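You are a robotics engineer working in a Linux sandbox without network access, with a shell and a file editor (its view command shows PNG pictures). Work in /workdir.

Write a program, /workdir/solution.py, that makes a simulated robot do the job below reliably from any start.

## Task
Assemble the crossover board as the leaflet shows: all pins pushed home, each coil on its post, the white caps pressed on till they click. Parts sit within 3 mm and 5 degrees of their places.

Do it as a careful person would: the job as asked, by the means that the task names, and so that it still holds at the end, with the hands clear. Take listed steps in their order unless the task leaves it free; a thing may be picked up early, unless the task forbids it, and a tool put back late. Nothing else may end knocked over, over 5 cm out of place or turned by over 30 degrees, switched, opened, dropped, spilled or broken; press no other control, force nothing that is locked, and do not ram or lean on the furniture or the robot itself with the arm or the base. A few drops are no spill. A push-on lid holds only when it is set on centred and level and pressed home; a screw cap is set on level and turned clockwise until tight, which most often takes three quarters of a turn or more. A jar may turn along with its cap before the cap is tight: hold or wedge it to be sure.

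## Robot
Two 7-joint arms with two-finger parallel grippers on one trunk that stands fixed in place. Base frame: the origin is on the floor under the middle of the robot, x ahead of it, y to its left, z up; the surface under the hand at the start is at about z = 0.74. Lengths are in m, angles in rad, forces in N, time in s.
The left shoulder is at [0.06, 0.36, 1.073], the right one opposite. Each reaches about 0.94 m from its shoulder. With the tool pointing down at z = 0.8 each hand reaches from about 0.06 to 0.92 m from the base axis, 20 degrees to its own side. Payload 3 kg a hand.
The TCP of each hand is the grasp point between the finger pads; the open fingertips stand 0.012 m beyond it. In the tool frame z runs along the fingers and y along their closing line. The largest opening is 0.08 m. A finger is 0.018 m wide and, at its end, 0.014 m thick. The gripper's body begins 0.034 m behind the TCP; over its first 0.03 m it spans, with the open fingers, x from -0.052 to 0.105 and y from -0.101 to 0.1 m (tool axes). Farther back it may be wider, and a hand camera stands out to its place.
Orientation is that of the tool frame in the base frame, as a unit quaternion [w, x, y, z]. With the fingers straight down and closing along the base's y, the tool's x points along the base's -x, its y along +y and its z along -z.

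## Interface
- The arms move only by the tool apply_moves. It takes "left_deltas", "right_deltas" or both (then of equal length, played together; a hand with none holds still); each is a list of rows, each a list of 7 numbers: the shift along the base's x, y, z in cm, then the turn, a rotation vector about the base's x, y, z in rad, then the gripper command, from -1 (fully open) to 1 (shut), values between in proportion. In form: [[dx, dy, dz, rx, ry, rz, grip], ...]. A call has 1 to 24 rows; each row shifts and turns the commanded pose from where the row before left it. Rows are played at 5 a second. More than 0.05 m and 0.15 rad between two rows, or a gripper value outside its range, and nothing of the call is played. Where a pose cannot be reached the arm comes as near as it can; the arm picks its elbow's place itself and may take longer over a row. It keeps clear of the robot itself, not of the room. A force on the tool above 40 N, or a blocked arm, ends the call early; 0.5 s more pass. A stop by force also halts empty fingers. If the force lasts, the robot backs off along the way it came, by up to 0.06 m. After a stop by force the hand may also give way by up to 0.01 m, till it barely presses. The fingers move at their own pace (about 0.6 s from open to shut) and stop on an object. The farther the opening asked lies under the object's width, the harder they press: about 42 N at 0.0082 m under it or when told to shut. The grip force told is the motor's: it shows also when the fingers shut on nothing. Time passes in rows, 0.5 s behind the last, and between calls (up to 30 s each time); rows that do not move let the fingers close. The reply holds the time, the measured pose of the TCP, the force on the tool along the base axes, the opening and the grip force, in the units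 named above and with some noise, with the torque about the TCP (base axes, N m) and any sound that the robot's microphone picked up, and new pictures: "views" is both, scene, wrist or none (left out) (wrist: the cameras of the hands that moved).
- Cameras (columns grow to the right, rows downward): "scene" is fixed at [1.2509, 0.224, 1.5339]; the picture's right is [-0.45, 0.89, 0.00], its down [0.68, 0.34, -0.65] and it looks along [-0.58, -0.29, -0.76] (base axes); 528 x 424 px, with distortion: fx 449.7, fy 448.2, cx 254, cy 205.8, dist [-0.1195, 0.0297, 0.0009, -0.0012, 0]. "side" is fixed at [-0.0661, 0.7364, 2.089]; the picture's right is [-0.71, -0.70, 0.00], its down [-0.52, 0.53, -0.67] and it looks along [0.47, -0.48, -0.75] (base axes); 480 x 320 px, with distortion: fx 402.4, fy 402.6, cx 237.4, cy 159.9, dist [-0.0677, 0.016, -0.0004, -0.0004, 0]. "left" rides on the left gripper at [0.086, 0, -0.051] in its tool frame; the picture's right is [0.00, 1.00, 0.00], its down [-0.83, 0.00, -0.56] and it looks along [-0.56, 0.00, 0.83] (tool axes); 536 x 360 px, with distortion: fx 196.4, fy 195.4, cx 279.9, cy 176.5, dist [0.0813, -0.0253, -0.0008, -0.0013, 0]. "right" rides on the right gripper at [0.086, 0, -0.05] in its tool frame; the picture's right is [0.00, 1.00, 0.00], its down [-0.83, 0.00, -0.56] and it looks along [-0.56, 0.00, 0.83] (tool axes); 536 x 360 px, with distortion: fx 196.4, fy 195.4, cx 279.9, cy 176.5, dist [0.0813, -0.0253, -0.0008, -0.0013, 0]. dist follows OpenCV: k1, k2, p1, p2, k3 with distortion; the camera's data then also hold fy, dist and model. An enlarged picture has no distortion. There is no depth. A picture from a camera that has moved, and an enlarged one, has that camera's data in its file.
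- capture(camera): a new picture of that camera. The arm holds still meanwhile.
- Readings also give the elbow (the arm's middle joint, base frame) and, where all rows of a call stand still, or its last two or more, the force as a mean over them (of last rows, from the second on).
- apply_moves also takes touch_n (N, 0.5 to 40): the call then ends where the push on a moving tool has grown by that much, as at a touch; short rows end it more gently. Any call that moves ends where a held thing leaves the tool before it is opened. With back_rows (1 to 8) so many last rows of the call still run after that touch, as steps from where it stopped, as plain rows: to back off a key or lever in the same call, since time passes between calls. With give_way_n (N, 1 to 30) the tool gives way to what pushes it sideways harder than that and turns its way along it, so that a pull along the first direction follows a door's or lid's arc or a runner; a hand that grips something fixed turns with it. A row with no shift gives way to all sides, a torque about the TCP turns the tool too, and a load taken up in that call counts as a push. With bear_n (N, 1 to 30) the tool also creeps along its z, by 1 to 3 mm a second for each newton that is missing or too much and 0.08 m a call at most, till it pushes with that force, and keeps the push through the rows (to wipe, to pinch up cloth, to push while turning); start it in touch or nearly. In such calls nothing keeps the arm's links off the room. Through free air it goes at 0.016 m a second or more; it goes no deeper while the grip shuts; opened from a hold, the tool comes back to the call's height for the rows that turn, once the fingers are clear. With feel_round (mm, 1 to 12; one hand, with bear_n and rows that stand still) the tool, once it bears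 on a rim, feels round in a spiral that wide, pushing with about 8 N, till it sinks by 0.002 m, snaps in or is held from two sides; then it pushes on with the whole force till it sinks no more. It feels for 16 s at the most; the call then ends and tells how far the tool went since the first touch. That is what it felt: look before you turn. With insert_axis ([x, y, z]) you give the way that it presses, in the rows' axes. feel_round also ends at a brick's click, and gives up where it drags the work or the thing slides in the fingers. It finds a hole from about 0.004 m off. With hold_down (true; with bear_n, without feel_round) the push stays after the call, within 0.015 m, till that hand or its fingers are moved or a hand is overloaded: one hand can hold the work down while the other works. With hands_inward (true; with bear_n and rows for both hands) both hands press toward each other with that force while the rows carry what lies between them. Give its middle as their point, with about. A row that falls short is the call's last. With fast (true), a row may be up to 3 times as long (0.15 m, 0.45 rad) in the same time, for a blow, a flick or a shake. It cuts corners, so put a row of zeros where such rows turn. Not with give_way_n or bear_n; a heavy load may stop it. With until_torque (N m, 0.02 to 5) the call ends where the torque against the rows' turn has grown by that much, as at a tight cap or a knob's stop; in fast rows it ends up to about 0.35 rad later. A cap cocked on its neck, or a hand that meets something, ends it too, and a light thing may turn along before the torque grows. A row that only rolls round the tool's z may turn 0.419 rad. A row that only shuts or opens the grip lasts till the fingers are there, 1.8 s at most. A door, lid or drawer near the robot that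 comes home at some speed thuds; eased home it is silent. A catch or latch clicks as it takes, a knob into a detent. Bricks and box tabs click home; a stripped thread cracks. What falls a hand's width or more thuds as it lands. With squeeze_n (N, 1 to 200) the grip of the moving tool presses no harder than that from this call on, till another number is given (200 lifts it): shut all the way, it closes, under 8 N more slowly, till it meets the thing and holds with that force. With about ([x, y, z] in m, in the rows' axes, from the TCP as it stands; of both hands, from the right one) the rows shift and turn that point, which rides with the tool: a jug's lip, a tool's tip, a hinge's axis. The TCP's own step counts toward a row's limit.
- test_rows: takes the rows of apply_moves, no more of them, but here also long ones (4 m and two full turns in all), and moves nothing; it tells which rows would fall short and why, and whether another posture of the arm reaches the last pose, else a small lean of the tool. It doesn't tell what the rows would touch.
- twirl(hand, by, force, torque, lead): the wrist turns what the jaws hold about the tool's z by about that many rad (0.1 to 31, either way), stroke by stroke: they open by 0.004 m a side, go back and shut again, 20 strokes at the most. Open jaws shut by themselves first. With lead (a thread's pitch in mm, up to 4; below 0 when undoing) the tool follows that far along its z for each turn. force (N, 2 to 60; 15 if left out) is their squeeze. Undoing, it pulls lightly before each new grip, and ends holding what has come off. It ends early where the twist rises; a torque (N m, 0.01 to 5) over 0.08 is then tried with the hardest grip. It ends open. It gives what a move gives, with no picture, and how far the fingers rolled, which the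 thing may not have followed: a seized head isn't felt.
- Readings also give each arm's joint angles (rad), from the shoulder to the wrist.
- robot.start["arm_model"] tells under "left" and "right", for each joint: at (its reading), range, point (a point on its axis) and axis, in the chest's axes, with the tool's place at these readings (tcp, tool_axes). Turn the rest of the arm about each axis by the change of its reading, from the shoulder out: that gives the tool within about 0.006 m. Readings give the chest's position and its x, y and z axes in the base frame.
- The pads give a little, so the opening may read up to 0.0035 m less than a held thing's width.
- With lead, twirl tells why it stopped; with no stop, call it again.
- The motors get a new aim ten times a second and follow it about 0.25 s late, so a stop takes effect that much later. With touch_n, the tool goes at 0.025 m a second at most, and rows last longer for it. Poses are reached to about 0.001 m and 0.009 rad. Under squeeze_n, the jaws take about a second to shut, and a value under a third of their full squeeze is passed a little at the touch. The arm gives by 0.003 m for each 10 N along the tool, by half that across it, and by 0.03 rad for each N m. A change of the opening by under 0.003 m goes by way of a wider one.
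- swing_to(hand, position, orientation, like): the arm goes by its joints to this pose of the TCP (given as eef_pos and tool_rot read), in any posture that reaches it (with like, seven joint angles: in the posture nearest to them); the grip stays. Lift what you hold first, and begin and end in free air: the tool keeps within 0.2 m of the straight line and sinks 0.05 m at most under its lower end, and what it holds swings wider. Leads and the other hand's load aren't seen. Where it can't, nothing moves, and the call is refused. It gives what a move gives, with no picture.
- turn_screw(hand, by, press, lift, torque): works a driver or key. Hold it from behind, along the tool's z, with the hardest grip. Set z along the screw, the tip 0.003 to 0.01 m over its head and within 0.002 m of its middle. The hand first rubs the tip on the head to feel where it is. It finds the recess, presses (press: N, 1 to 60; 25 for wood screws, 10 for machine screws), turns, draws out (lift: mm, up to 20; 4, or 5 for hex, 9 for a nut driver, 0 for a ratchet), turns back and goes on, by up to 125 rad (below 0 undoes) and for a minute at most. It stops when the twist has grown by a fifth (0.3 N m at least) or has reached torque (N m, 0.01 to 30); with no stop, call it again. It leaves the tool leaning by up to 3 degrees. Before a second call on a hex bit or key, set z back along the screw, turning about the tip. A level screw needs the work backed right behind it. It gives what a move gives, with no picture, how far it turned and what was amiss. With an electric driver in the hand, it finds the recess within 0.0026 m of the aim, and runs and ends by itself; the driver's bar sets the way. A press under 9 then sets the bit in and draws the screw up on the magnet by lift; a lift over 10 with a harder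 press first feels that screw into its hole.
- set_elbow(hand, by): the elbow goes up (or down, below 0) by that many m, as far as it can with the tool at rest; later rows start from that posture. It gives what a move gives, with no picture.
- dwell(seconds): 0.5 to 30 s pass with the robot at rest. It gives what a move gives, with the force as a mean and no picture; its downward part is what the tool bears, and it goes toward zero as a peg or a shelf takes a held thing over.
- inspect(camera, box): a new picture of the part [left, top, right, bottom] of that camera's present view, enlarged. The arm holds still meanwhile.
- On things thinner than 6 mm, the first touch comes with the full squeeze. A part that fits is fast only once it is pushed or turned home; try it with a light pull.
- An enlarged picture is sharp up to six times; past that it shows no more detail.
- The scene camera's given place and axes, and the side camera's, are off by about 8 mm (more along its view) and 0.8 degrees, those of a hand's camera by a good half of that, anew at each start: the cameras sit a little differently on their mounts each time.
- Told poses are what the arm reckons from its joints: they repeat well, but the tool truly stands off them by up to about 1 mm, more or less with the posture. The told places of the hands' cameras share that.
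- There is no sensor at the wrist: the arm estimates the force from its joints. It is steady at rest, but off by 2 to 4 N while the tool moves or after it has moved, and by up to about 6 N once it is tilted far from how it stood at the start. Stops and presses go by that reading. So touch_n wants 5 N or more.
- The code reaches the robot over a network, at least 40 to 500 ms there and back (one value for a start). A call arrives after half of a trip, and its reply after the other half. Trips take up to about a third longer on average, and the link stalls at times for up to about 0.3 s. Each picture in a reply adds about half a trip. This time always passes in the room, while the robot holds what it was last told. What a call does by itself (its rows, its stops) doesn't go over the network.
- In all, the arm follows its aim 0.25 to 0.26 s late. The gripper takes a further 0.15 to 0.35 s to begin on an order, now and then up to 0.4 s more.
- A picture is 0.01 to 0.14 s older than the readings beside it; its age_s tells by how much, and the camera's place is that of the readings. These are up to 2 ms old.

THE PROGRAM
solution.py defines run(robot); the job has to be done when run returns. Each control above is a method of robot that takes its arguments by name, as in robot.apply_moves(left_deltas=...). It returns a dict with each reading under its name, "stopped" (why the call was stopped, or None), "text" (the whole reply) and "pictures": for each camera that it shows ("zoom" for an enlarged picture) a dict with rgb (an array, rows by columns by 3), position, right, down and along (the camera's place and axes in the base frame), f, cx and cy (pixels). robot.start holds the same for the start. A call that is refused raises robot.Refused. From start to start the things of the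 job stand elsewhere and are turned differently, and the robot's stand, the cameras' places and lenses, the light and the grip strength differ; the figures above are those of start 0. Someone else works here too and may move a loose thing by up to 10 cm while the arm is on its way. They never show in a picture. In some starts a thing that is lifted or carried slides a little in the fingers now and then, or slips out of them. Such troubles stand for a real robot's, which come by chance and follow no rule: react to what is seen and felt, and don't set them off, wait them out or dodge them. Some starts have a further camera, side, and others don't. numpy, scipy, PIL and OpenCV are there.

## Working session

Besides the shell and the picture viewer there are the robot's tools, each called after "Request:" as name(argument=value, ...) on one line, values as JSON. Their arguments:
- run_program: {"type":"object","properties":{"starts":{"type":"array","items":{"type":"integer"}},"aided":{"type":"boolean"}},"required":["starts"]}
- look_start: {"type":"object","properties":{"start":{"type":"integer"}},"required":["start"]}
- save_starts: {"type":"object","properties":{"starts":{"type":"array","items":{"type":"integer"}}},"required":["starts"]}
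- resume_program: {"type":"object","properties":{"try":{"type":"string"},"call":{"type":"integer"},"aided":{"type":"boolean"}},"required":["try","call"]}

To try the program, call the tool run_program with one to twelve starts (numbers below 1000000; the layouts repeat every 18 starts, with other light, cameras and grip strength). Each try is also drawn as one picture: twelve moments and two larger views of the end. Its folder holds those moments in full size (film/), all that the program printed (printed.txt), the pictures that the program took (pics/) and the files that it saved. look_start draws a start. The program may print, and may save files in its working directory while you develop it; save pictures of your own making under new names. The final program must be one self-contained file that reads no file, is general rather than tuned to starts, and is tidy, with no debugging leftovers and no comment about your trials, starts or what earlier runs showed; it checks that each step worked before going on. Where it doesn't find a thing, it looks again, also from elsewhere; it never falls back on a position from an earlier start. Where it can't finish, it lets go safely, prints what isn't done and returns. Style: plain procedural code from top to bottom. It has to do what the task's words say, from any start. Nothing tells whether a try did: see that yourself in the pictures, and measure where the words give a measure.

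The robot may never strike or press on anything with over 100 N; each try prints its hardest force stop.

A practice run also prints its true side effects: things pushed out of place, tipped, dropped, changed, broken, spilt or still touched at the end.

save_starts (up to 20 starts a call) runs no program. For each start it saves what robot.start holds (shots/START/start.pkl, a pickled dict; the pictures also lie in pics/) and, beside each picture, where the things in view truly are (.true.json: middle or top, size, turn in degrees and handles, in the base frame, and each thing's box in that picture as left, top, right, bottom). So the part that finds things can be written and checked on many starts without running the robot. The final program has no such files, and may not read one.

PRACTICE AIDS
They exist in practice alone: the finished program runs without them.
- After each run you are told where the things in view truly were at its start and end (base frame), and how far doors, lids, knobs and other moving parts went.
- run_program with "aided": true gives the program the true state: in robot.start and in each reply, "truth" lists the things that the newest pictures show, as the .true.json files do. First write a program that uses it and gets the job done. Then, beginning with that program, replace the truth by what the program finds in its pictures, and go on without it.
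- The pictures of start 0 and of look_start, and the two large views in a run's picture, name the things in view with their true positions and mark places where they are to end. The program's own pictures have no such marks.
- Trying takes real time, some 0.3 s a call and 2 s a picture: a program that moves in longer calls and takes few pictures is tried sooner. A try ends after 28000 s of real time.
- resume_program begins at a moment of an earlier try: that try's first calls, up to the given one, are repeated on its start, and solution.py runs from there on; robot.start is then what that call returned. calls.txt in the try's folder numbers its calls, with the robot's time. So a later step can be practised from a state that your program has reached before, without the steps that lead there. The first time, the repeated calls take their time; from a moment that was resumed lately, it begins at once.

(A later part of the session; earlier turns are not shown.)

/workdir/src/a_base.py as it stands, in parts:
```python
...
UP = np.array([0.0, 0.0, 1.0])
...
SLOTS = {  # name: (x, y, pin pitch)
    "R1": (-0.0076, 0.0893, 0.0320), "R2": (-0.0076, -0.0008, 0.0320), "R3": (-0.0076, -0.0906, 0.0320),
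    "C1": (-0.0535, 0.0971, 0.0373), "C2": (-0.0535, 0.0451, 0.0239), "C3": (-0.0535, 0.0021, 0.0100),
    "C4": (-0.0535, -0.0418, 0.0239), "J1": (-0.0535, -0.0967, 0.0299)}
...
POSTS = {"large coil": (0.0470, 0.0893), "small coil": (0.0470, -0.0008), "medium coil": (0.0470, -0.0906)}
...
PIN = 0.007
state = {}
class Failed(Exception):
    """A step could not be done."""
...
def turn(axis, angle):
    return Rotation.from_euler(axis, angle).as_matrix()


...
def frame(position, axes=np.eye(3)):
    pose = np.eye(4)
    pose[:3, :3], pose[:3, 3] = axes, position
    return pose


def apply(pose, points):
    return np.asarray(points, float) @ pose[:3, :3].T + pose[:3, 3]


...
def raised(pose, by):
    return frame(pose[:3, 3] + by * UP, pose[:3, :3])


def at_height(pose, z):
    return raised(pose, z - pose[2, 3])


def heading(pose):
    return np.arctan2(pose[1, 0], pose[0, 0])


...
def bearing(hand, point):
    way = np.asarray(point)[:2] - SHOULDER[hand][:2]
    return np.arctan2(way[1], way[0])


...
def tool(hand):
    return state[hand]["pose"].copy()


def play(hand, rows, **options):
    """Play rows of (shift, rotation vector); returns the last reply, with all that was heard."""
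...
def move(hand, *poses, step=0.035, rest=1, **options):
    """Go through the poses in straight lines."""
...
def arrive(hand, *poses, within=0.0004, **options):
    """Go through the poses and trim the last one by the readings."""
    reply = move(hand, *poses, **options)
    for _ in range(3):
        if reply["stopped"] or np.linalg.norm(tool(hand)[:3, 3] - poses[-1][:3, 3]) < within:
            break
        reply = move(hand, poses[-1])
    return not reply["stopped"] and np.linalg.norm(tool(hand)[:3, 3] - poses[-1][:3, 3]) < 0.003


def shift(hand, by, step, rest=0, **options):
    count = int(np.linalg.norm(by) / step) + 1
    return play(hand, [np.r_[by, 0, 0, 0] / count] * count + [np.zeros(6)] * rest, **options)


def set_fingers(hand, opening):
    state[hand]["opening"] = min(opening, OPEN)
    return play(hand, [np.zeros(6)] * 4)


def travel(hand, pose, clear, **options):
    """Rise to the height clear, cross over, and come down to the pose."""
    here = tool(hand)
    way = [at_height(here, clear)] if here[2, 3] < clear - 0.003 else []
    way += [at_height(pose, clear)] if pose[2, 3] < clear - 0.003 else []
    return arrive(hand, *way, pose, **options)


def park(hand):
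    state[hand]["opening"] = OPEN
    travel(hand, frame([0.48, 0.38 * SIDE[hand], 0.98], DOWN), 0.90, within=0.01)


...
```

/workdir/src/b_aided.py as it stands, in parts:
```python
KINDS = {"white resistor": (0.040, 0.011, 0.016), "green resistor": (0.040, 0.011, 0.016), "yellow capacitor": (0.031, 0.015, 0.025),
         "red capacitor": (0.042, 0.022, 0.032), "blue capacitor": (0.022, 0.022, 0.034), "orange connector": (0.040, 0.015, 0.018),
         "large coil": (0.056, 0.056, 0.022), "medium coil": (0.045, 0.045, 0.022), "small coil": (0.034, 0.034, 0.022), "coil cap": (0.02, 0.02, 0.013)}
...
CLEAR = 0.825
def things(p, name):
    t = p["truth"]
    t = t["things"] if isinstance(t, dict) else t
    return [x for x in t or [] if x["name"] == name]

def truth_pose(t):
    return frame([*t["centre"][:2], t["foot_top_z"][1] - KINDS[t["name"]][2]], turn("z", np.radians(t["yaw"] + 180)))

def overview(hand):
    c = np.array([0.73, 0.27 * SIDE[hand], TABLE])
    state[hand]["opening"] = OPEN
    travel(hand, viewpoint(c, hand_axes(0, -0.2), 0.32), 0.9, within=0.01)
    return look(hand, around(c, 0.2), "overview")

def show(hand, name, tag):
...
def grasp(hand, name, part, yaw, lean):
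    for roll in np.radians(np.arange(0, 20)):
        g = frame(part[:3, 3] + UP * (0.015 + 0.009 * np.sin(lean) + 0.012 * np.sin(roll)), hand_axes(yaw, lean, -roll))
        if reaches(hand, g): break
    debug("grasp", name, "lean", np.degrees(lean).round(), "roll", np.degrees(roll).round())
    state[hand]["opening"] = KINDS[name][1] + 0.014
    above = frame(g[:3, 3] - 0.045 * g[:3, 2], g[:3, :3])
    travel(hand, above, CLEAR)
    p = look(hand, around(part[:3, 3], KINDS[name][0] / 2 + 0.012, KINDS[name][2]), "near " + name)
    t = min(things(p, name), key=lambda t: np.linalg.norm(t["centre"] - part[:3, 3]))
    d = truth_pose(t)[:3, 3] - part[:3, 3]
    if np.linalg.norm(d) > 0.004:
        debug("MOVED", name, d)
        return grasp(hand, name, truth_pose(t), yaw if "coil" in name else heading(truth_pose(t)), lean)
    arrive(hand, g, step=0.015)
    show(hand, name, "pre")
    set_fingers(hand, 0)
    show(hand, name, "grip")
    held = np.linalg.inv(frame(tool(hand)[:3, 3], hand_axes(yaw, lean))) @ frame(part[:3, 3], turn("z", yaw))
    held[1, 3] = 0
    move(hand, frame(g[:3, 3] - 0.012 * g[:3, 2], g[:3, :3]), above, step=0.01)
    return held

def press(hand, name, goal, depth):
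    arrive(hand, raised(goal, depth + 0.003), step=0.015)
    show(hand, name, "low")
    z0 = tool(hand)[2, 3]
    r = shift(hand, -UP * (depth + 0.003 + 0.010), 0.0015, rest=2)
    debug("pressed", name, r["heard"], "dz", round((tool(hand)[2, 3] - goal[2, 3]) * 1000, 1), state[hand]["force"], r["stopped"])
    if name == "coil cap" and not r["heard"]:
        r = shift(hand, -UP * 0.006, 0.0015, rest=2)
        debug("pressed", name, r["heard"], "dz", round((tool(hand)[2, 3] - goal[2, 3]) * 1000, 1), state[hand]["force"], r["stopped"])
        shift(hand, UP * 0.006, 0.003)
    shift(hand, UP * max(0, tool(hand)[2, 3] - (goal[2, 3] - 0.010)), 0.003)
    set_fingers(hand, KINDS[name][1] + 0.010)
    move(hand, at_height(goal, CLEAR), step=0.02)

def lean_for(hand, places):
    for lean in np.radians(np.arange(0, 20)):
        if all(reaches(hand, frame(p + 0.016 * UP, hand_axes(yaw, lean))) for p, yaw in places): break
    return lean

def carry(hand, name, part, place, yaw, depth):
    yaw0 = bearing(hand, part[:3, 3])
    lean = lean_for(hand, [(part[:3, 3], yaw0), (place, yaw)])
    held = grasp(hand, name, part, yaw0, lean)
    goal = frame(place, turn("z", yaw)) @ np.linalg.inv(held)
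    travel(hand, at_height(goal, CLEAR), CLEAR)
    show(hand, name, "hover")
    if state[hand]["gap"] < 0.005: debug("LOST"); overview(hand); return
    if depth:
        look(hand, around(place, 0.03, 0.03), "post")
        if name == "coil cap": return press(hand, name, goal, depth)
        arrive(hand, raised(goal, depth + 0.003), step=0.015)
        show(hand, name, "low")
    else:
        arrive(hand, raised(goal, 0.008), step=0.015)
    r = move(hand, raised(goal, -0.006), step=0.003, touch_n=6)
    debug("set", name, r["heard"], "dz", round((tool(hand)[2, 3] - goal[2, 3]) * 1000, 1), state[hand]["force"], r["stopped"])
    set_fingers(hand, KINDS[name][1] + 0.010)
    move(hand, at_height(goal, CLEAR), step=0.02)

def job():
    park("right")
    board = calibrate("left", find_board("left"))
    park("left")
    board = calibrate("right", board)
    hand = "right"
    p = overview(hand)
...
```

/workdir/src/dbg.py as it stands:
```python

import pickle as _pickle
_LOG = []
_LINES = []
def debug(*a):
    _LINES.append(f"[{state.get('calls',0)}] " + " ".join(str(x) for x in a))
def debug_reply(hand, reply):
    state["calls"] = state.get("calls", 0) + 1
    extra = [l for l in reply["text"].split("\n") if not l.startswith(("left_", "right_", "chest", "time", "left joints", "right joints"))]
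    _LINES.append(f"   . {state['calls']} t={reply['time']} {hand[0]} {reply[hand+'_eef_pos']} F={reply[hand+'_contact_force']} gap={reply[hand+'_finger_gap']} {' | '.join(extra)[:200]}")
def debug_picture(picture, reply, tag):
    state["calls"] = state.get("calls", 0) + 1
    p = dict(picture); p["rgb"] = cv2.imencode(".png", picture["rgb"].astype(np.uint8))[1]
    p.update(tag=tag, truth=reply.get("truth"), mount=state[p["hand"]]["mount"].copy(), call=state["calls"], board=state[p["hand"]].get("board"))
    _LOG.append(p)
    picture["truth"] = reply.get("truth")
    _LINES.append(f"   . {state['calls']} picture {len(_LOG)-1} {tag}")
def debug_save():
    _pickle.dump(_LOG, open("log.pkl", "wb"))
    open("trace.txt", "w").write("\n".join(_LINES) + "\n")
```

```bash
cd /workdir; ls runs src; d=runs/006_start0; grep -E '^\[' $d/trace.txt | grep -E '\] (pre|grip|low|hover) ' | cut -c1-110 | sed -n '1,4p;25,80p'; grep -E '^   \. (5[0-9]|6[0-2]|29[2-9]|34[7-9]|35[0-4]|40[2-8]) ' $d/trace.txt | cut -c1-120
```

```text
runs:
002_start2
003_start0
004_start0
005_start0
006_start0

src:
a_base.py
b_aided.py
dbg.py
[50] pre white resistor [ -0.2  -0.5 -12.5] -92.0 0 gap 0.0248
[52] grip white resistor [ -0.2  -0.6 -11.5] -92.0 0 gap 0.0102
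[56] hover white resistor [ -0.4  -1.2 -12.1] -90.0 0 gap 0.0102
[59] low white resistor [ -0.4  -1.2 -11.9] -90.0 0 gap 0.0102
[205] pre blue capacitor [ 0.1  0.  -2.9] -92.0 0 gap 0.036
[207] grip blue capacitor [ 0.1  0.2 -2.4] -92.0 5 gap 0.0214
[211] hover blue capacitor [ 0.1  0.1 -2. ] -90.0 1 gap 0.0211
[217] low blue capacitor [ 0.  -0.5 -1.9] -90.0 1 gap 0.0211
[229] pre red capacitor [-0.3  0.3 -4.9] -92.0 0 gap 0.0364
[231] grip red capacitor [ 0.7  0.1 -3. ] -92.0 8 gap 0.0214
[237] hover red capacitor [-0.7 -0.4 -3.6] -90.0 0 gap 0.0214
[242] low red capacitor [-0.3  0.2 -3.5] -90.0 0 gap 0.0214
[258] pre medium coil [ 0.   0.1 -3.7] -68.0 0 gap 0.0592
[260] grip medium coil [-0.1  0.2 -3.7] -68.0 0 gap 0.0445
[266] hover medium coil [-0.4  1.  -3.8] -92.0 0 gap 0.0445
[282] pre medium coil [ 0.9  0.3 -4.2] -92.0 0 gap 0.0592
[284] grip medium coil [ 0.   1.1 -4.4] -92.0 1 gap 0.0445
[290] hover medium coil [ 0.7  0.2 -4.2] -104.0 1 gap 0.0445
[296] low medium coil [ 0.7  0.8 -4.6] -104.0 1 gap 0.0445
[311] pre small coil [ 0.   0.2 -5.1] -86.0 0 gap 0.0476
[313] grip small coil [ 0.1  0.1 -5. ] -86.0 0 gap 0.0337
[319] hover small coil [ 0.1  1.3 -5.4] -110.0 0 gap 0.0337
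[322] low small coil [ 0.4  1.5 -5.4] -110.0 0 gap 0.0337
[337] pre large coil [ 0.3 -0.8 -3. ] -77.0 0 gap 0.07
[339] grip large coil [ 0.3  0.3 -3.1] -77.0 0 gap 0.0551
[345] hover large coil [ 0.8  0.5 -3.6] -115.0 0 gap 0.0551
[351] low large coil [ 0.2  0.8 -3.3] -115.0 0 gap 0.0551
[363] pre coil cap [ 0.   0.1 -8.8] -94.0 0 gap 0.0343
[365] grip coil cap [-1.   0.2 -7.9] -95.0 0 gap 0.0187
[371] hover coil cap [-0.6  0.2 -8.4] -122.0 0 gap 0.0187
[377] low coil cap [-0.8 -0.2 -8.5] -122.0 0 gap 0.0187
[394] pre coil cap [  0.4  -0.3 -10.6] -91.0 0 gap 0.0337
[396] grip coil cap [ 0.4 -0.3 -9.6] -91.0 0 gap 0.0187
[402] hover coil cap [  0.8   0.5 -10.3] -105.0 0 gap 0.0187
[407] low coil cap [ 2.6 -1.9 -0.8] -103.0 2 gap 0.019
[425] pre coil cap [ -0.3   0.1 -17.3] -172.0 180 gap 0.0326
[427] grip coil cap [ -2.9  -1.2 -13.2] -178.0 164 gap 0.0184
[433] hover coil cap [ -0.1   1.5 -13.2] 170.0 178 gap 0.0184
[439] low coil cap [ -0.6   1.4 -12.5] 171.0 179 gap 0.0184
   . 50 picture 17 pre white resistor
   . 51 t=73.2 r [0.7212, -0.2714, 0.7725] F=[-1.0, 1.0, -0.1] gap=0.0102 
   . 52 picture 18 grip white resistor
   . 53 t=75.4 r [0.721, -0.2822, 0.8171] F=[-0.7, 0.6, -1.1] gap=0.0102 
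   . 54 t=78.8 r [0.7369, 0.0851, 0.8246] F=[-1.0, -0.3, -1.4] gap=0.0102 
   . 55 t=79.8 r [0.7374, 0.0852, 0.8251] F=[-0.8, 0.9, -1.0] gap=0.0102 
   . 56 picture 19 hover white resistor
   . 57 picture 20 slot R1
   . 58 t=81.7 r [0.7374, 0.0852, 0.7799] F=[-0.9, 0.1, -1.2] gap=0.0102 
   . 59 picture 21 low white resistor
   . 60 t=85.7 r [0.7376, 0.0857, 0.7692] F=[-8.0, -2.0, 14.4] gap=0.0102 heard: snap
   . 61 t=87.1 r [0.7374, 0.0856, 0.7693] F=[0.3, 2.4, -0.2] gap=0.0102 
   . 62 t=88.9 r [0.7379, 0.0849, 0.7694] F=[-0.1, -0.5, -0.7] gap=0.0211 
   . 292 t=379.7 r [0.7921, -0.0955, 0.8018] F=[0.0, 0.9, -3.6] gap=0.0445 
   . 293 t=380.7 r [0.7928, -0.0949, 0.8018] F=[-0.3, 0.4, -3.4] gap=0.0445 
   . 294 t=381.7 r [0.7929, -0.095, 0.8019] F=[-0.2, 0.4, -3.7] gap=0.0445 
   . 295 t=382.7 r [0.7923, -0.0958, 0.8026] F=[-0.9, 1.2, -3.1] gap=0.0445 
   . 296 picture 74 low medium coil
   . 297 t=384.4 r [0.7919, -0.0955, 0.798] F=[-1.7, -1.0, -1.9] gap=0.0445 stopped in row 4 (right hand): the force on 
   . 298 t=386.2 r [0.7919, -0.0955, 0.798] F=[-0.2, -0.8, -1.2] gap=0.0547 
   . 299 t=387.4 r [0.7927, -0.095, 0.8247] F=[-0.7, 1.7, -0.6] gap=0.0547 
   . 347 t=443.4 l [0.7895, 0.0861, 0.7996] F=[1.0, 0.2, -1.6] gap=0.0551 
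   . 348 t=444.4 l [0.7907, 0.0876, 0.7999] F=[0.9, -0.5, -1.7] gap=0.0551 
   . 349 t=445.4 l [0.7903, 0.0862, 0.8] F=[0.8, -0.3, -2.2] gap=0.0551 
   . 350 t=446.4 l [0.7898, 0.0872, 0.7993] F=[1.0, -0.7, -2.3] gap=0.0551 
   . 351 picture 89 low large coil
   . 352 t=447.7 l [0.7903, 0.0871, 0.798] F=[1.1, -0.6, -1.9] gap=0.0551 stopped in row 3 (left hand): the force on the
   . 353 t=449.5 l [0.7902, 0.087, 0.798] F=[0.9, -0.2, 0.4] gap=0.066 
   . 354 t=450.8 l [0.7898, 0.0869, 0.8252] F=[-1.0, -1.3, 0.4] gap=0.066 
   . 402 picture 101 hover coil cap
   . 403 picture 102 post
   . 404 t=515.9 l [0.7943, -0.0092, 0.8209] F=[2.7, -6.7, 23.5] gap=0.0187 
   . 405 t=517.0 l [0.7922, -0.0103, 0.8102] F=[5.5, -18.4, 31.1] gap=0.019 
   . 406 t=517.9 l [0.7934, -0.0091, 0.8078] F=[-0.8, 0.1, 0.2] gap=0.019 stops so far: 1, the hardest at 48 N | stopped
   . 407 picture 103 low coil cap
   . 408 t=521.8 l [0.7937, -0.0105, 0.7929] F=[0.1, 0.7, 5.5] gap=0.019 stops so far: 1, the hardest at 48 N
```

View /workdir/runs/006_start0/film.png

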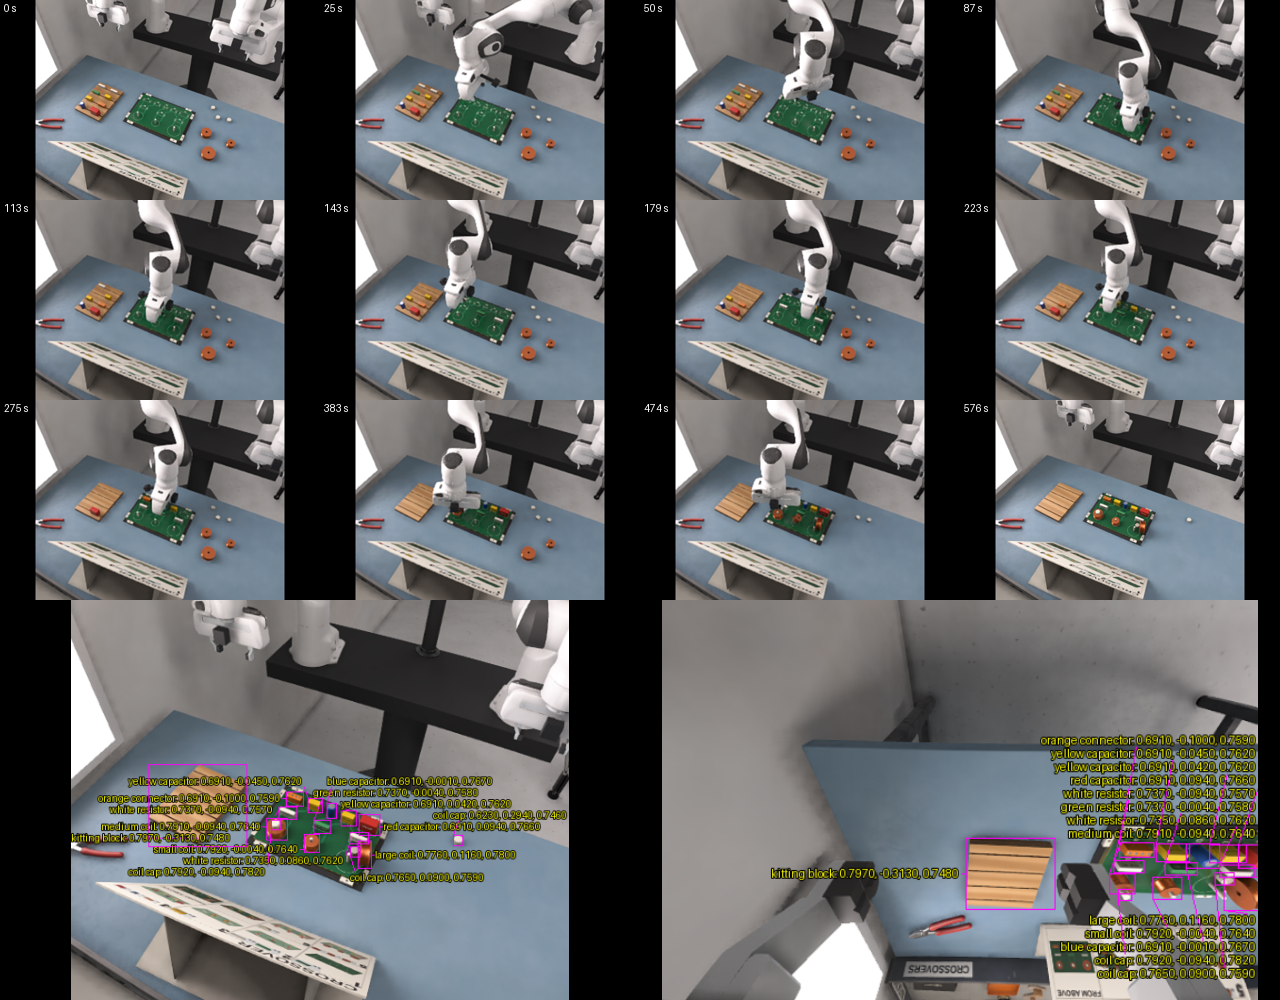

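```bash
cd /workdir; ls -l --time-style=full-iso runs/006_start0 runs/006_start0/pics/000_left.png solution.py | cut -c24-; cat > lg.py <<'EOF'
import pickle,cv2,numpy as np,glob,sys
from PIL import Image, ImageDraw
def load(d):
    if isinstance(d,int): d=glob.glob(f'/workdir/runs/{d:03d}_*')[0]
    L=pickle.load(open(d+'/log.pkl','rb'))
    for i,p in enumerate(L): p['rgb']=cv2.imdecode(p['rgb'],1).astype(np.float32); p['i']=i
    return L
def sheet(ims,labels=None,cols=4,w=400,out='/workdir/pics/m.png',rot=True):
    h=w*357//536; rows=(len(ims)+cols-1)//cols
    W=Image.new('RGB',(w*cols,h*rows))
    for s,a in enumerate(ims):
        im=Image.fromarray(np.clip(a,0,255).astype(np.uint8))
        if rot: im=im.rotate(180)
        k=min(w/im.width,h/im.height); im=im.resize((int(im.width*k),int(im.height*k)),Image.LANCZOS)
        if labels: ImageDraw.Draw(im).text((2,2),str(labels[s]),fill=(255,0,255))
        W.paste(im,((s%cols)*w,(s//cols)*h))
    W.save(out)
if __name__=='__main__':
    L=load(int(sys.argv[1])); sel=[]
    for a in sys.argv[2].split(','):
        if a[0].isdigit():
            b=[int(x) for x in a.split('-')]; sel+=L[b[0]:b[-1]+1]
        else: sel+=[p for p in L if p['tag'].startswith(a)]
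    sheet([p['rgb'] for p in sel],[f"{p['i']} {p['tag']}" for p in sel],*[int(x) for x in sys.argv[3:5]])
EOF
python3 lg.py 6 overview,post,84-85,89,92-93,95,97 4 380
```

```text
t 314974 1970-01-01 00:00:00.000000000 +0000 runs/006_start0/pics/000_left.png
t  23228 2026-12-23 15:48:29.965198471 +0000 solution.py



t    10118 1970-01-01 00:00:00.000000000 +0000 calls.txt
t     4096 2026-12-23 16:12:44.136552469 +0000 film
t  1353954 1970-01-01 00:00:00.000000000 +0000 film.png
t 30024066 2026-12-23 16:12:15.196551412 +0000 log.pkl
t    12288 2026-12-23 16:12:10.583925945 +0000 pics
t        0 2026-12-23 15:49:05.289175815 +0000 printed.txt
t    23228 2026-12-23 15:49:04.753397687 +0000 solution.py
t    39390 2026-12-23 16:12:15.198949570 +0000 trace.txt
```

View /workdir/pics/m.png

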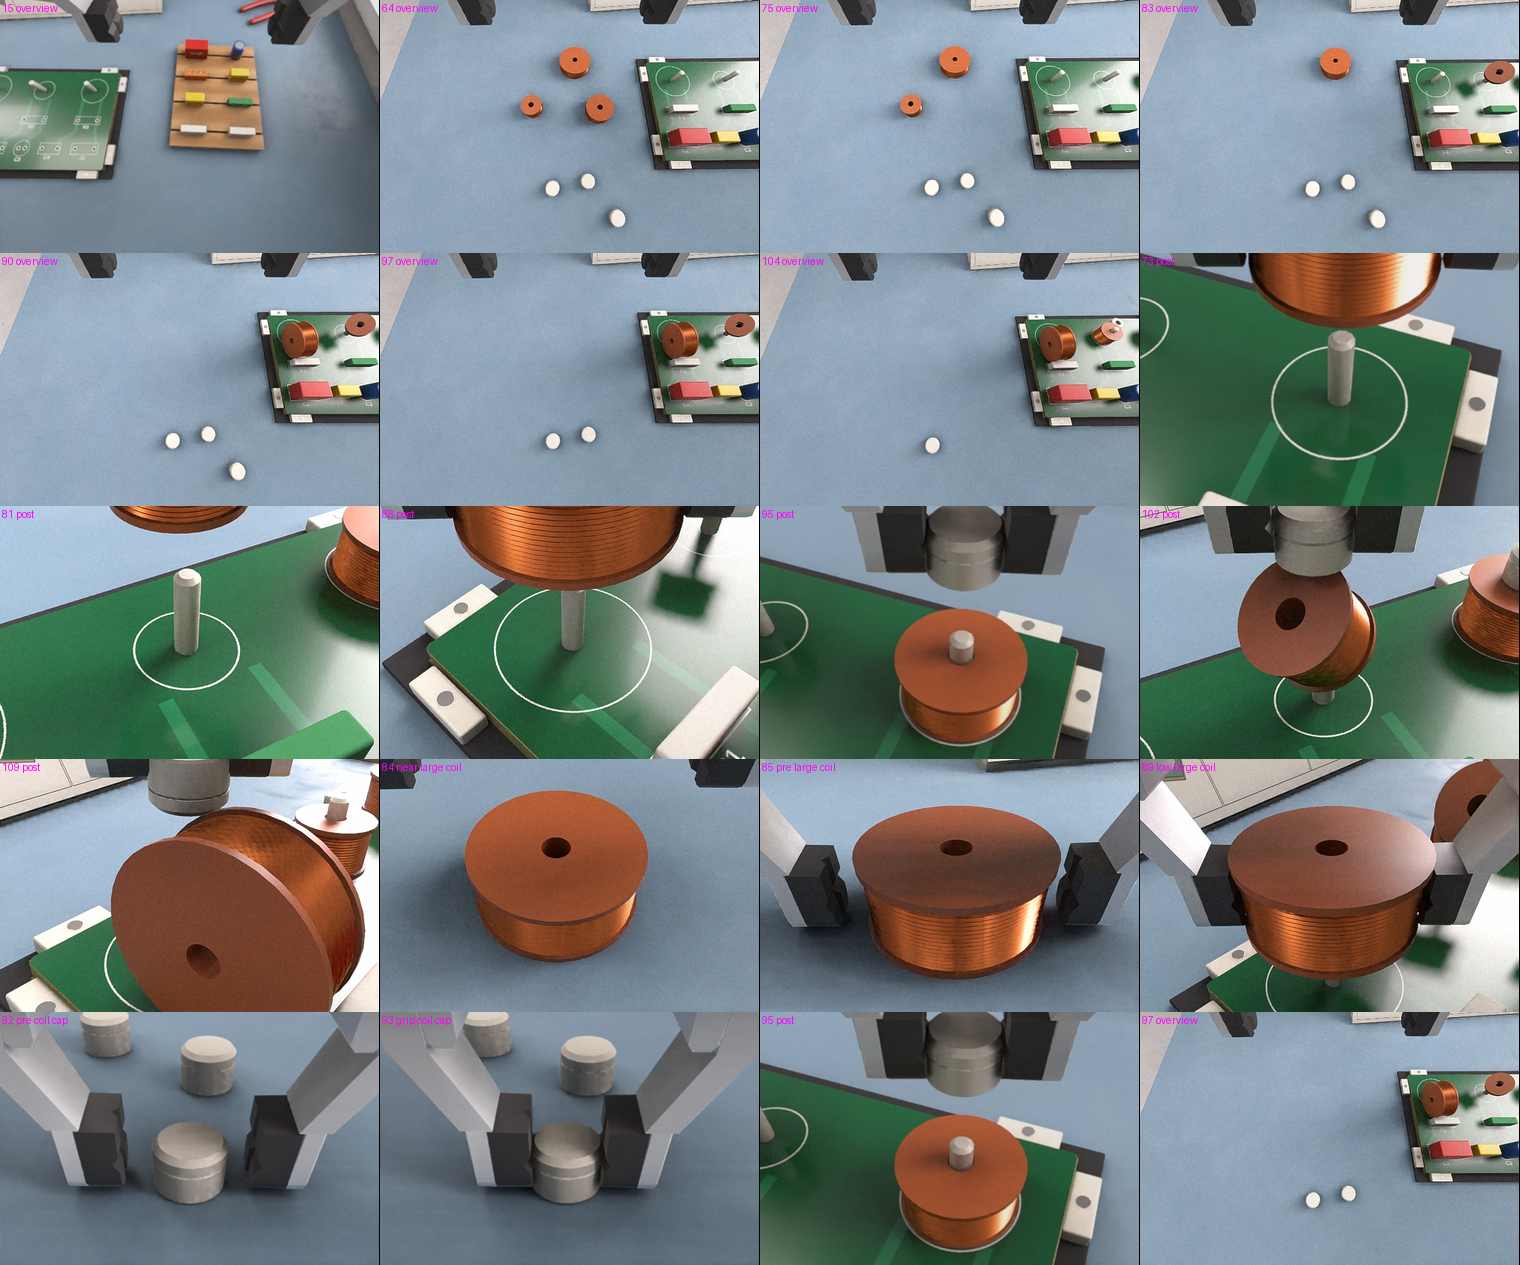

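```bash
cd /workdir/src; python3 - <<'EOF'
s=open('dbg.py').read()
s=s.replace("import pickle as _pickle","import pickle as _pickle, time as _time\n_T0=_time.time()")
s=s.replace("t={reply['time']} ","t={reply['time']} w={_time.time()-_T0:.0f} ").replace("picture {len(_LOG)-1} {tag}","w={_time.time()-_T0:.0f} picture {len(_LOG)-1} {tag}")
s=s.replace("[:200]","[:330]")
open('dbg.py','w').write(s)
s=open('b_aided.py').read()
s=s.replace('    show(hand, name, "pre")\n','').replace('    show(hand, name, "grip")\n','')
a=s.index('def press'); b=s.index('def lean_for')
s=s[:a]+'''def press(hand, name, goal, depth):
    arrive(hand, raised(goal, depth + 0.003), step=0.015, within=0.0007)
    r = move(hand, raised(goal, -0.004), step=0.003, touch_n=6, rest=0)
    left = tool(hand)[2, 3] - goal[2, 3]
    debug("touch", name, r["heard"], "left", round(left * 1000, 1), state[hand]["force"])
    if left > depth - 0.003:
        r = play(hand, [np.zeros(6)] * 3, bear_n=12, feel_round=4, insert_axis=[0, 0, -1])
        left = tool(hand)[2, 3] - goal[2, 3]
        debug("felt", name, r["heard"], "left", np.round((tool(hand) - goal)[:3, 3] * 1000, 1), state[hand]["force"])
        if left > depth - 0.003:
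            show(hand, name, "stuck")
            raise Failed("stuck")
    if "snap" not in r["heard"] and (left > 0.001 or not name.endswith("coil")):
        r = shift(hand, -UP * (left + 0.009), 0.002, touch_n=20 if not name.endswith("coil") else 10)
        debug("pressed", name, r["heard"], "dz", round((tool(hand)[2, 3] - goal[2, 3]) * 1000, 1), state[hand]["force"], r["stopped"])
        if not r["stopped"]: shift(hand, UP * max(0, tool(hand)[2, 3] - (goal[2, 3] - 0.009)), 0.01)
    set_fingers(hand, KINDS[name][1] + 0.010)
    move(hand, at_height(goal, CLEAR), step=0.02, rest=0)

'''+s[b:]
a=s.index('def carry'); b=s.index('def run')
s=s[:a]+'''def carry(hand, name, part, place, yaw, depth):
    yaw0 = bearing(hand, part[:3, 3]) if "coil" in name else heading(part)
    lean = lean_for(hand, [(part[:3, 3], yaw0), (place, yaw)]) if "coil" in name else 0
    held = grasp(hand, name, part, yaw0, lean)
    goal = frame(place, turn("z", yaw)) @ np.linalg.inv(held)
    travel(hand, at_height(goal, CLEAR), CLEAR, within=0.003)
    show(hand, name, "hover")
    if state[hand]["gap"] < 0.005:
        debug("LOST"); p = overview(hand); debug([(t["name"], t["centre"], t["yaw"], t["tilt"]) for t in things(p, name)]); return False
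    press(hand, name, goal, depth)
    return True

def job():
    board = frame([0.745, -0.0045, 0.7533])
    p = overview("left")
    for post in ("small coil", "large coil"):
        for name in (post, "coil cap"):
            t = [t for t in things(p, name)][0 if name == post else int(post == "large coil")]
            place = apply(board, [*POSTS[post], 0 if name == post else 0.022])
            if not carry("left", name, truth_pose(t), place, -0.8 if post == "large coil" else bearing("left", place), 0.030 if name == post else 0.008): break
    park("left")
    p = overview("right")
    for slot, name in [("R2", "green resistor"), ("C3", "blue capacitor"), ("J1", "orange connector")]:
        carry("right", name, truth_pose(things(p, name)[0]), apply(board, [*SLOTS[slot][:2], 0]), np.pi / 2, PIN)

'''+s[b:]
s=s.replace("    try:\n        job()\n","    try:\n        job()\n    except Failed as e:\n        debug('FAILED', e)\n").replace("travel(hand, above, CLEAR)","travel(hand, above, CLEAR, within=0.003)").replace("arrive(hand, g, step=0.015)","arrive(hand, g, step=0.015, within=0.0007)")
open('b_test.py','w').write(s)
s=open('a_base.py').read()
s=s.replace("        reply = move(hand, poses[-1])\n","        reply = shift(hand, 0.7 * (poses[-1][:3, 3] - tool(hand)[:3, 3]), 0.02)\n")
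open('a_base.py','w').write(s)
EOF
cat a_base.py dbg.py b_test.py > ../solution.py; cd ..; python3 -c "import solution"
```

```text
(no output)
```

Request:
run_program(starts=[1,2,3,4], aided=true)

```text
start 1: the program ran to its end; ended at 173 s after 99 calls; force stops 0; side effects: none; picture: runs/007_start1/film.png
truly, at the start (base frame, m): large coil middle [0.88, 0.195, 0.751], turned -99.0 degrees; small coil middle [0.837, 0.28, 0.751], turned -68.0 degrees; medium coil middle [0.744, 0.221, 0.751], turned -120.0 degrees; white resistor middle [0.644, -0.275, 0.76], turned -82.0 degrees; green resistor middle [0.705, -0.343, 0.76], turned -82.0 degrees; white resistor middle [0.655, -0.35, 0.76], turned -82.0 degrees; red capacitor middle [0.793, -0.253, 0.768], turned -82.0 degrees; yellow capacitor middle [0.694, -0.268, 0.765], turned -82.0 degrees; blue capacitor middle [0.804, -0.329, 0.769], turned -82.0 degrees; yellow capacitor middle [0.754, -0.336, 0.765], turned -82.0 degrees; orange connector middle [0.743, -0.261, 0.761], turned -82.0 degrees; coil cap middle [0.599, 0.123, 0.746], turned -68.0 degrees; coil cap middle [0.751, 0.327, 0.746], turned -71.0 degrees; coil cap middle [0.596, 0.212, 0.746], turned -88.0 degrees; kitting block middle [0.724, -0.302, 0.748], turned -82.0 degrees; crossover board middle [0.745, -0.005, 0.764], turned -90.0 degrees
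truly, at the end (base frame, m): large coil middle [0.792, 0.086, 0.764], turned -134.0 degrees; small coil middle [0.793, -0.004, 0.764], turned -89.0 degrees; medium coil middle [0.744, 0.221, 0.751], turned -120.0 degrees; white resistor middle [0.644, -0.275, 0.76], turned -82.0 degrees; green resistor middle [0.738, -0.005, 0.758], turned -90.0 degrees; white resistor middle [0.655, -0.35, 0.76], turned -82.0 degrees; red capacitor middle [0.793, -0.253, 0.768], turned -82.0 degrees; yellow capacitor middle [0.694, -0.268, 0.765], turned -82.0 degrees; blue capacitor middle [0.692, -0.001, 0.767], turned -90.0 degrees; yellow capacitor middle [0.754, -0.336, 0.765], turned -82.0 degrees; orange connector middle [0.692, -0.101, 0.759], turned -90.0 degrees; coil cap middle [0.793, -0.004, 0.782], turned -70.0 degrees; coil cap middle [0.793, 0.086, 0.782], turned -114.0 degrees; coil cap middle [0.596, 0.212, 0.746], turned -88.0 degrees; crossover board middle [0.746, -0.004, 0.764], turned -90.0 degrees; kitting block middle [0.724, -0.302, 0.748], turned -82.0 degrees

start 2: the program ran to its end; ended at 170 s after 103 calls; force stops 0; side effects: none; picture: runs/007_start2/film.png
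truly, at the start (base frame, m): large coil middle [0.837, 0.192, 0.751], turned -92.0 degrees; small coil middle [0.789, 0.291, 0.751], turned -83.0 degrees; medium coil middle [0.716, 0.201, 0.751], turned -81.0 degrees; white resistor middle [0.617, -0.242, 0.76], turned -112.0 degrees; green resistor middle [0.635, -0.332, 0.76], turned -112.0 degrees; white resistor middle [0.588, -0.313, 0.76], turned -112.0 degrees; red capacitor middle [0.756, -0.299, 0.768], turned -112.0 degrees; yellow capacitor middle [0.663, -0.261, 0.765], turned -112.0 degrees; blue capacitor middle [0.727, -0.369, 0.769], turned -112.0 degrees; yellow capacitor middle [0.681, -0.35, 0.765], turned -112.0 degrees; orange connector middle [0.709, -0.28, 0.761], turned -112.0 degrees; coil cap middle [0.557, 0.204, 0.746], turned -98.0 degrees; coil cap middle [0.61, 0.228, 0.746], turned -111.0 degrees; coil cap middle [0.658, 0.216, 0.746], turned -124.0 degrees; kitting block middle [0.672, -0.306, 0.748], turned -112.0 degrees; crossover board middle [0.745, -0.005, 0.764], turned -90.0 degrees
truly, at the end (base frame, m): large coil middle [0.792, 0.085, 0.764], turned -126.0 degrees; small coil middle [0.793, -0.005, 0.764], turned -104.0 degrees; medium coil middle [0.716, 0.201, 0.751], turned -81.0 degrees; white resistor middle [0.617, -0.242, 0.76], turned -112.0 degrees; green resistor middle [0.738, -0.005, 0.758], turned -90.0 degrees; white resistor middle [0.588, -0.313, 0.76], turned -112.0 degrees; red capacitor middle [0.756, -0.299, 0.768], turned -112.0 degrees; yellow capacitor middle [0.663, -0.261, 0.765], turned -112.0 degrees; blue capacitor middle [0.691, -0.002, 0.767], turned -90.0 degrees; yellow capacitor middle [0.681, -0.35, 0.765], turned -112.0 degrees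; orange connector middle [0.691, -0.101, 0.758], turned -90.0 degrees; coil cap middle [0.792, -0.005, 0.782], turned -106.0 degrees; coil cap middle [0.792, 0.085, 0.782], turned -144.0 degrees; coil cap middle [0.658, 0.216, 0.746], turned -124.0 degrees; crossover board middle [0.745, -0.005, 0.764], turned -90.0 degrees; kitting block middle [0.672, -0.306, 0.748], turned -112.0 degrees

start 3: the program ran to its end; ended at 160 s after 100 calls; force stops 0; side effects: none; picture: runs/007_start3/film.png
truly, at the start (base frame, m): large coil middle [0.812, 0.211, 0.751], turned -79.0 degrees; small coil middle [0.707, 0.192, 0.751], turned -54.0 degrees; medium coil middle [0.602, 0.15, 0.751], turned -108.0 degrees; white resistor middle [0.652, -0.219, 0.76], turned -127.0 degrees; green resistor middle [0.646, -0.309, 0.76], turned -127.0 degrees; white resistor middle [0.606, -0.279, 0.76], turned -127.0 degrees; red capacitor middle [0.771, -0.309, 0.768], turned -127.0 degrees; yellow capacitor middle [0.692, -0.249, 0.765], turned -127.0 degrees; blue capacitor middle [0.725, -0.37, 0.769], turned -127.0 degrees; yellow capacitor middle [0.686, -0.34, 0.765], turned -127.0 degrees; orange connector middle [0.731, -0.279, 0.761], turned -127.0 degrees; coil cap middle [0.724, 0.247, 0.746], turned -61.0 degrees; coil cap middle [0.582, 0.249, 0.746], turned -109.0 degrees; coil cap middle [0.634, 0.273, 0.746], turned -83.0 degrees; kitting block middle [0.689, -0.294, 0.748], turned -127.0 degrees; crossover board middle [0.745, -0.005, 0.764], turned -90.0 degrees
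truly, at the end (base frame, m): large coil middle [0.793, 0.085, 0.764], turned -113.0 degrees; small coil middle [0.792, -0.005, 0.764], turned -70.0 degrees; medium coil middle [0.602, 0.15, 0.751], turned -108.0 degrees; white resistor middle [0.652, -0.219, 0.76], turned -127.0 degrees; green resistor middle [0.737, -0.005, 0.758], turned -90.0 degrees; white resistor middle [0.606, -0.279, 0.76], turned -127.0 degrees; red capacitor middle [0.771, -0.309, 0.768], turned -127.0 degrees; yellow capacitor middle [0.692, -0.249, 0.765], turned -127.0 degrees; blue capacitor middle [0.691, -0.002, 0.767], turned -90.0 degrees; yellow capacitor middle [0.686, -0.34, 0.765], turned -127.0 degrees; orange connector middle [0.691, -0.101, 0.759], turned -90.0 degrees; coil cap middle [0.792, -0.005, 0.782], turned -78.0 degrees; coil cap middle [0.792, 0.085, 0.782], turned -146.0 degrees; coil cap middle [0.634, 0.273, 0.746], turned -83.0 degrees; crossover board middle [0.745, -0.005, 0.764], turned -90.0 degrees; kitting block middle [0.689, -0.294, 0.748], turned -127.0 degrees

start 4: the program ran to its end; ended at 189 s after 107 calls; force stops 0; side effects: none; picture: runs/007_start4/film.png
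truly, at the start (base frame, m): large coil middle [0.824, 0.218, 0.751], turned -118.0 degrees; small coil middle [0.804, 0.323, 0.751], turned -80.0 degrees; medium coil middle [0.59, 0.119, 0.751], turned -120.0 degrees; white resistor middle [0.686, -0.284, 0.76], turned -74.0 degrees; green resistor middle [0.755, -0.344, 0.76], turned -74.0 degrees; white resistor middle [0.707, -0.357, 0.76], turned -74.0 degrees; red capacitor middle [0.83, -0.243, 0.768], turned -74.0 degrees; yellow capacitor middle [0.734, -0.271, 0.765], turned -74.0 degrees; blue capacitor middle [0.851, -0.316, 0.769], turned -74.0 degrees; yellow capacitor middle [0.803, -0.33, 0.765], turned -74.0 degrees; orange connector middle [0.782, -0.257, 0.761], turned -74.0 degrees; coil cap middle [0.743, 0.246, 0.746], turned -53.0 degrees; coil cap middle [0.674, 0.252, 0.746], turned -60.0 degrees; coil cap middle [0.691, 0.19, 0.746], turned -60.0 degrees; kitting block middle [0.769, -0.3, 0.748], turned -74.0 degrees; crossover board middle [0.745, -0.005, 0.764], turned -90.0 degrees
truly, at the end (base frame, m): large coil middle [0.792, 0.084, 0.764], turned -154.0 degrees; small coil middle [0.792, -0.006, 0.764], turned -103.0 degrees; medium coil middle [0.59, 0.119, 0.751], turned -120.0 degrees; white resistor middle [0.686, -0.284, 0.76], turned -74.0 degrees; green resistor middle [0.737, -0.005, 0.758], turned -90.0 degrees; white resistor middle [0.707, -0.357, 0.76], turned -74.0 degrees; red capacitor middle [0.83, -0.243, 0.768], turned -74.0 degrees; yellow capacitor middle [0.734, -0.271, 0.765], turned -74.0 degrees; blue capacitor middle [0.691, -0.002, 0.767], turned -90.0 degrees; yellow capacitor middle [0.803, -0.33, 0.765], turned -74.0 degrees; orange connector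 middle [0.691, -0.101, 0.758], turned -90.0 degrees; coil cap middle [0.792, -0.005, 0.782], turned -70.0 degrees; coil cap middle [0.792, 0.085, 0.782], turned -96.0 degrees; coil cap middle [0.691, 0.19, 0.746], turned -60.0 degrees; crossover board middle [0.745, -0.005, 0.764], turned -90.0 degrees; kitting block middle [0.768, -0.3, 0.748], turned -74.0 degrees
```

```bash
cd /workdir; for d in $(ls -d runs/* | tail -4); do echo $d $(stat -c %y $d/solution.py $d/trace.txt | cut -c12-19); grep -v '^   \.' $d/trace.txt | grep -v grasp | cut -c1-130; done
```

```text
runs/007_start1 16:22:59 16:31:48
[10] hover small coil [ 0.6  0.8 -4.7] -89.0 0 gap 0.0336
[12] touch small coil  left 29.3 [-0.9  0.6 -0.5]
[13] felt small coil  left [-0.5 -0.2 -0.6] [-0.7 -1.6  6.7]
[24] hover coil cap [ 0.8  1.1 -8.6] -70.0 0 gap 0.0189
[26] touch coil cap  left 7.0 [-0.2 -0.8  0.3]
[27] felt coil cap heard: snap left [ 0.5 -0.1 -0.5] [-3.9  1.1  2. ]
[36] hover large coil [ 0.3  1.4 -6.4] -134.0 0 gap 0.0559
[38] touch large coil  left -0.2 [-2.5  0.9 -2.3]
[49] hover coil cap [-0.1  1.2 -7.9] -114.0 0 gap 0.0189
[52] touch coil cap  left 1.1 [-1.8 -0.1  0.5]
[53] pressed coil cap heard: snap dz 0.0 [-7.   1.9 14.5] None
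[68] hover green resistor [  0.4  -0.2 -10. ] -90.0 0 gap 0.0105
[70] touch green resistor  left 3.2 [ 2.  -0.4 -1. ]
[71] pressed green resistor heard: snap dz -0.8 [-5.3 -0.8 12. ] None
[81] hover blue capacitor [ 0.1 -0.2 -1.8] -89.0 0 gap 0.0212
[84] touch blue capacitor  left 4.9 [ 1.5 -0.6 -0.7]
[85] felt blue capacitor heard: snap left [ 0.1  0.8 -0.6] [ 0.5 -2.6  0.7]
[94] hover orange connector [ 0.4  0.2 -9. ] -90.0 0 gap 0.0145
[96] touch orange connector  left 5.0 [ 0.  -0.1  0.2]
[97] felt orange connector heard: snap left [ 0.2  0.3 -0.2] [ 1.  -1.2 -0.2]
runs/007_start2 16:23:00 16:30:50
[9] hover small coil [ 0.2  0.4 -4.8] -104.0 0 gap 0.033
[11] touch small coil  left -0.6 [1.  0.8 0. ]
[20] hover coil cap [-0.5  0.4 -9.4] -107.0 0 gap 0.0191
[22] touch coil cap  left 7.2 [ 2.9  1.2 -1.7]
[23] felt coil cap heard: snap left [-0.3  0.5 -0.3] [1.7 0.8 0.1]
[32] hover large coil [ 0.1  0.9 -4.2] -125.0 0 gap 0.055
[34] touch large coil  left -0.2 [ 2.4  0.  -2.1]
[43] hover coil cap [ 0.4 -0.2 -8.5] -143.0 0 gap 0.0191
[48] touch coil cap  left 1.1 [0.6 2.1 0.4]
[49] pressed coil cap heard: snap dz -0.2 [-7.6  4.  15.3] None
[65] hover green resistor [  0.6   1.  -10. ] -90.0 2 gap 0.0106
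[67] touch green resistor  left 4.6 [-1.4  2.  -1.2]
[68] felt green resistor heard: snap left [ 0.2  0.6 -0.7] [-1.7  1.1  0.6]
[78] hover blue capacitor [-0.2 -0.6 -1.3] -90.0 0 gap 0.0213
[83] touch blue capacitor  left 3.5 [-0.4  1.3 -4.3]
[84] pressed blue capacitor heard: snap dz -0.5 [-9.4 -0.9 11.5] None
[97] hover orange connector [ 0.6  1.1 -9.9] -90.0 0 gap 0.0143
[99] touch orange connector  left 2.6 [ 0.1  0.7 -2.7]
[100] pressed orange connector heard: snap dz -0.5 [-7.4 -2.2 12.1] None
runs/007_start3 16:23:01 16:31:05
[10] hover small coil [ 0.9  0.5 -5.1] -66.0 0 gap 0.0331
[12] touch small coil  left 29.4 [-2.1 -0.9 -0.8]
[13] felt small coil  left [-1.6  0.2 -0.2] [-2.5 -0.3  1.6]
[24] hover coil cap [ 0.6  0.6 -9.4] -78.0 0 gap 0.019
[26] touch coil cap  left 7.9 [-3.   1.4  2.2]
[27] felt coil cap heard: snap left [-1.3  0.4  0.1] [-0.4 -1.3  1.7]
[36] hover large coil [-0.1  0.6 -3.8] -113.0 0 gap 0.0554
[41] touch large coil  left 29.7 [-0.4 -0.4 -3.2]
[42] felt large coil  left [-0.2  0.1 -0.5] [-1.9 -2.2 -0.9]
[52] hover coil cap [ 0.1  1.  -8.4] -145.0 0 gap 0.0186
[55] touch coil cap  left 8.1 [-3.8  0.7  1.8]
[56] felt coil cap heard: snap left [-0.6  0.3  0.5] [-2.8  2.   2.4]
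[68] hover green resistor [  0.5   0.1 -10.6] -90.0 0 gap 0.0102
[71] touch green resistor  left 2.9 [ 2.4  0.9 -1.2]
[72] pressed green resistor heard: snap dz -0.4 [-5.3 -0.1 14.7] None
[82] hover blue capacitor [ 0.   0.3 -1.9] -90.0 0 gap 0.0211
[84] touch blue capacitor  left 4.6 [2.  2.2 1.3]
[85] felt blue capacitor heard: snap left [-0.1  0.2 -0.5] [2.8 0.7 2.3]
[94] hover orange connector [-0.2  0.4 -9.8] -90.0 1 gap 0.0142
[97] touch orange connector  left 4.1 [ 3.   0.6 -1. ]
[98] felt orange connector heard: snap left [-0.2 -0.1 -0.2] [3.7 1.8 2. ]
runs/007_start4 16:23:00 16:31:54
[11] hover small coil [-0.9 -0.5 -4.7] -103.0 0 gap 0.0329
[13] touch small coil  left -0.4 [0.4 1.1 0.3]
[25] hover coil cap [-0.9 -0.7 -8.8] -70.0 1 gap 0.0189
[27] touch coil cap  left 7.7 [ 0.8  1.1 -0.2]
[28] felt coil cap heard: snap left [0.4 1.1 0.3] [1.1 1.6 0.5]
[37] hover large coil [-0.8 -0.4 -3.6] -153.0 0 gap 0.0546
[40] touch large coil  left -0.2 [0.  0.  2.6]
[49] hover coil cap [-0.3 -0.7 -8. ] -96.0 1 gap 0.0191
[54] touch coil cap  left 1.2 [ 0.  -0.7  0. ]
[55] pressed coil cap heard: snap dz 0.1 [-8.9  3.9 16. ] None
[69] hover green resistor [ 0.   0.5 -9.4] -90.0 0 gap 0.0103
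[71] touch green resistor  left 2.5 [ 1.5  1.9 -3.6]
[72] pressed green resistor heard: snap dz -0.6 [-8.  -2.6 11.8] None
[85] hover blue capacitor [-0.1 -0.7 -2.3] -90.0 1 gap 0.0213
[87] touch blue capacitor  left 3.6 [ 0.7 -1.  -3.1]
[88] pressed blue capacitor heard: snap dz -0.6 [-9.2 -2.8 12.5] None
[98] hover orange connector [ 0.1 -1.  -9.5] -90.0 0 gap 0.0144
[103] touch orange connector  left 3.3 [ 0.2  0.1 -1.8]
[104] pressed orange connector heard: snap dz -0.4 [-7.9 -2.7 14.8] None
```

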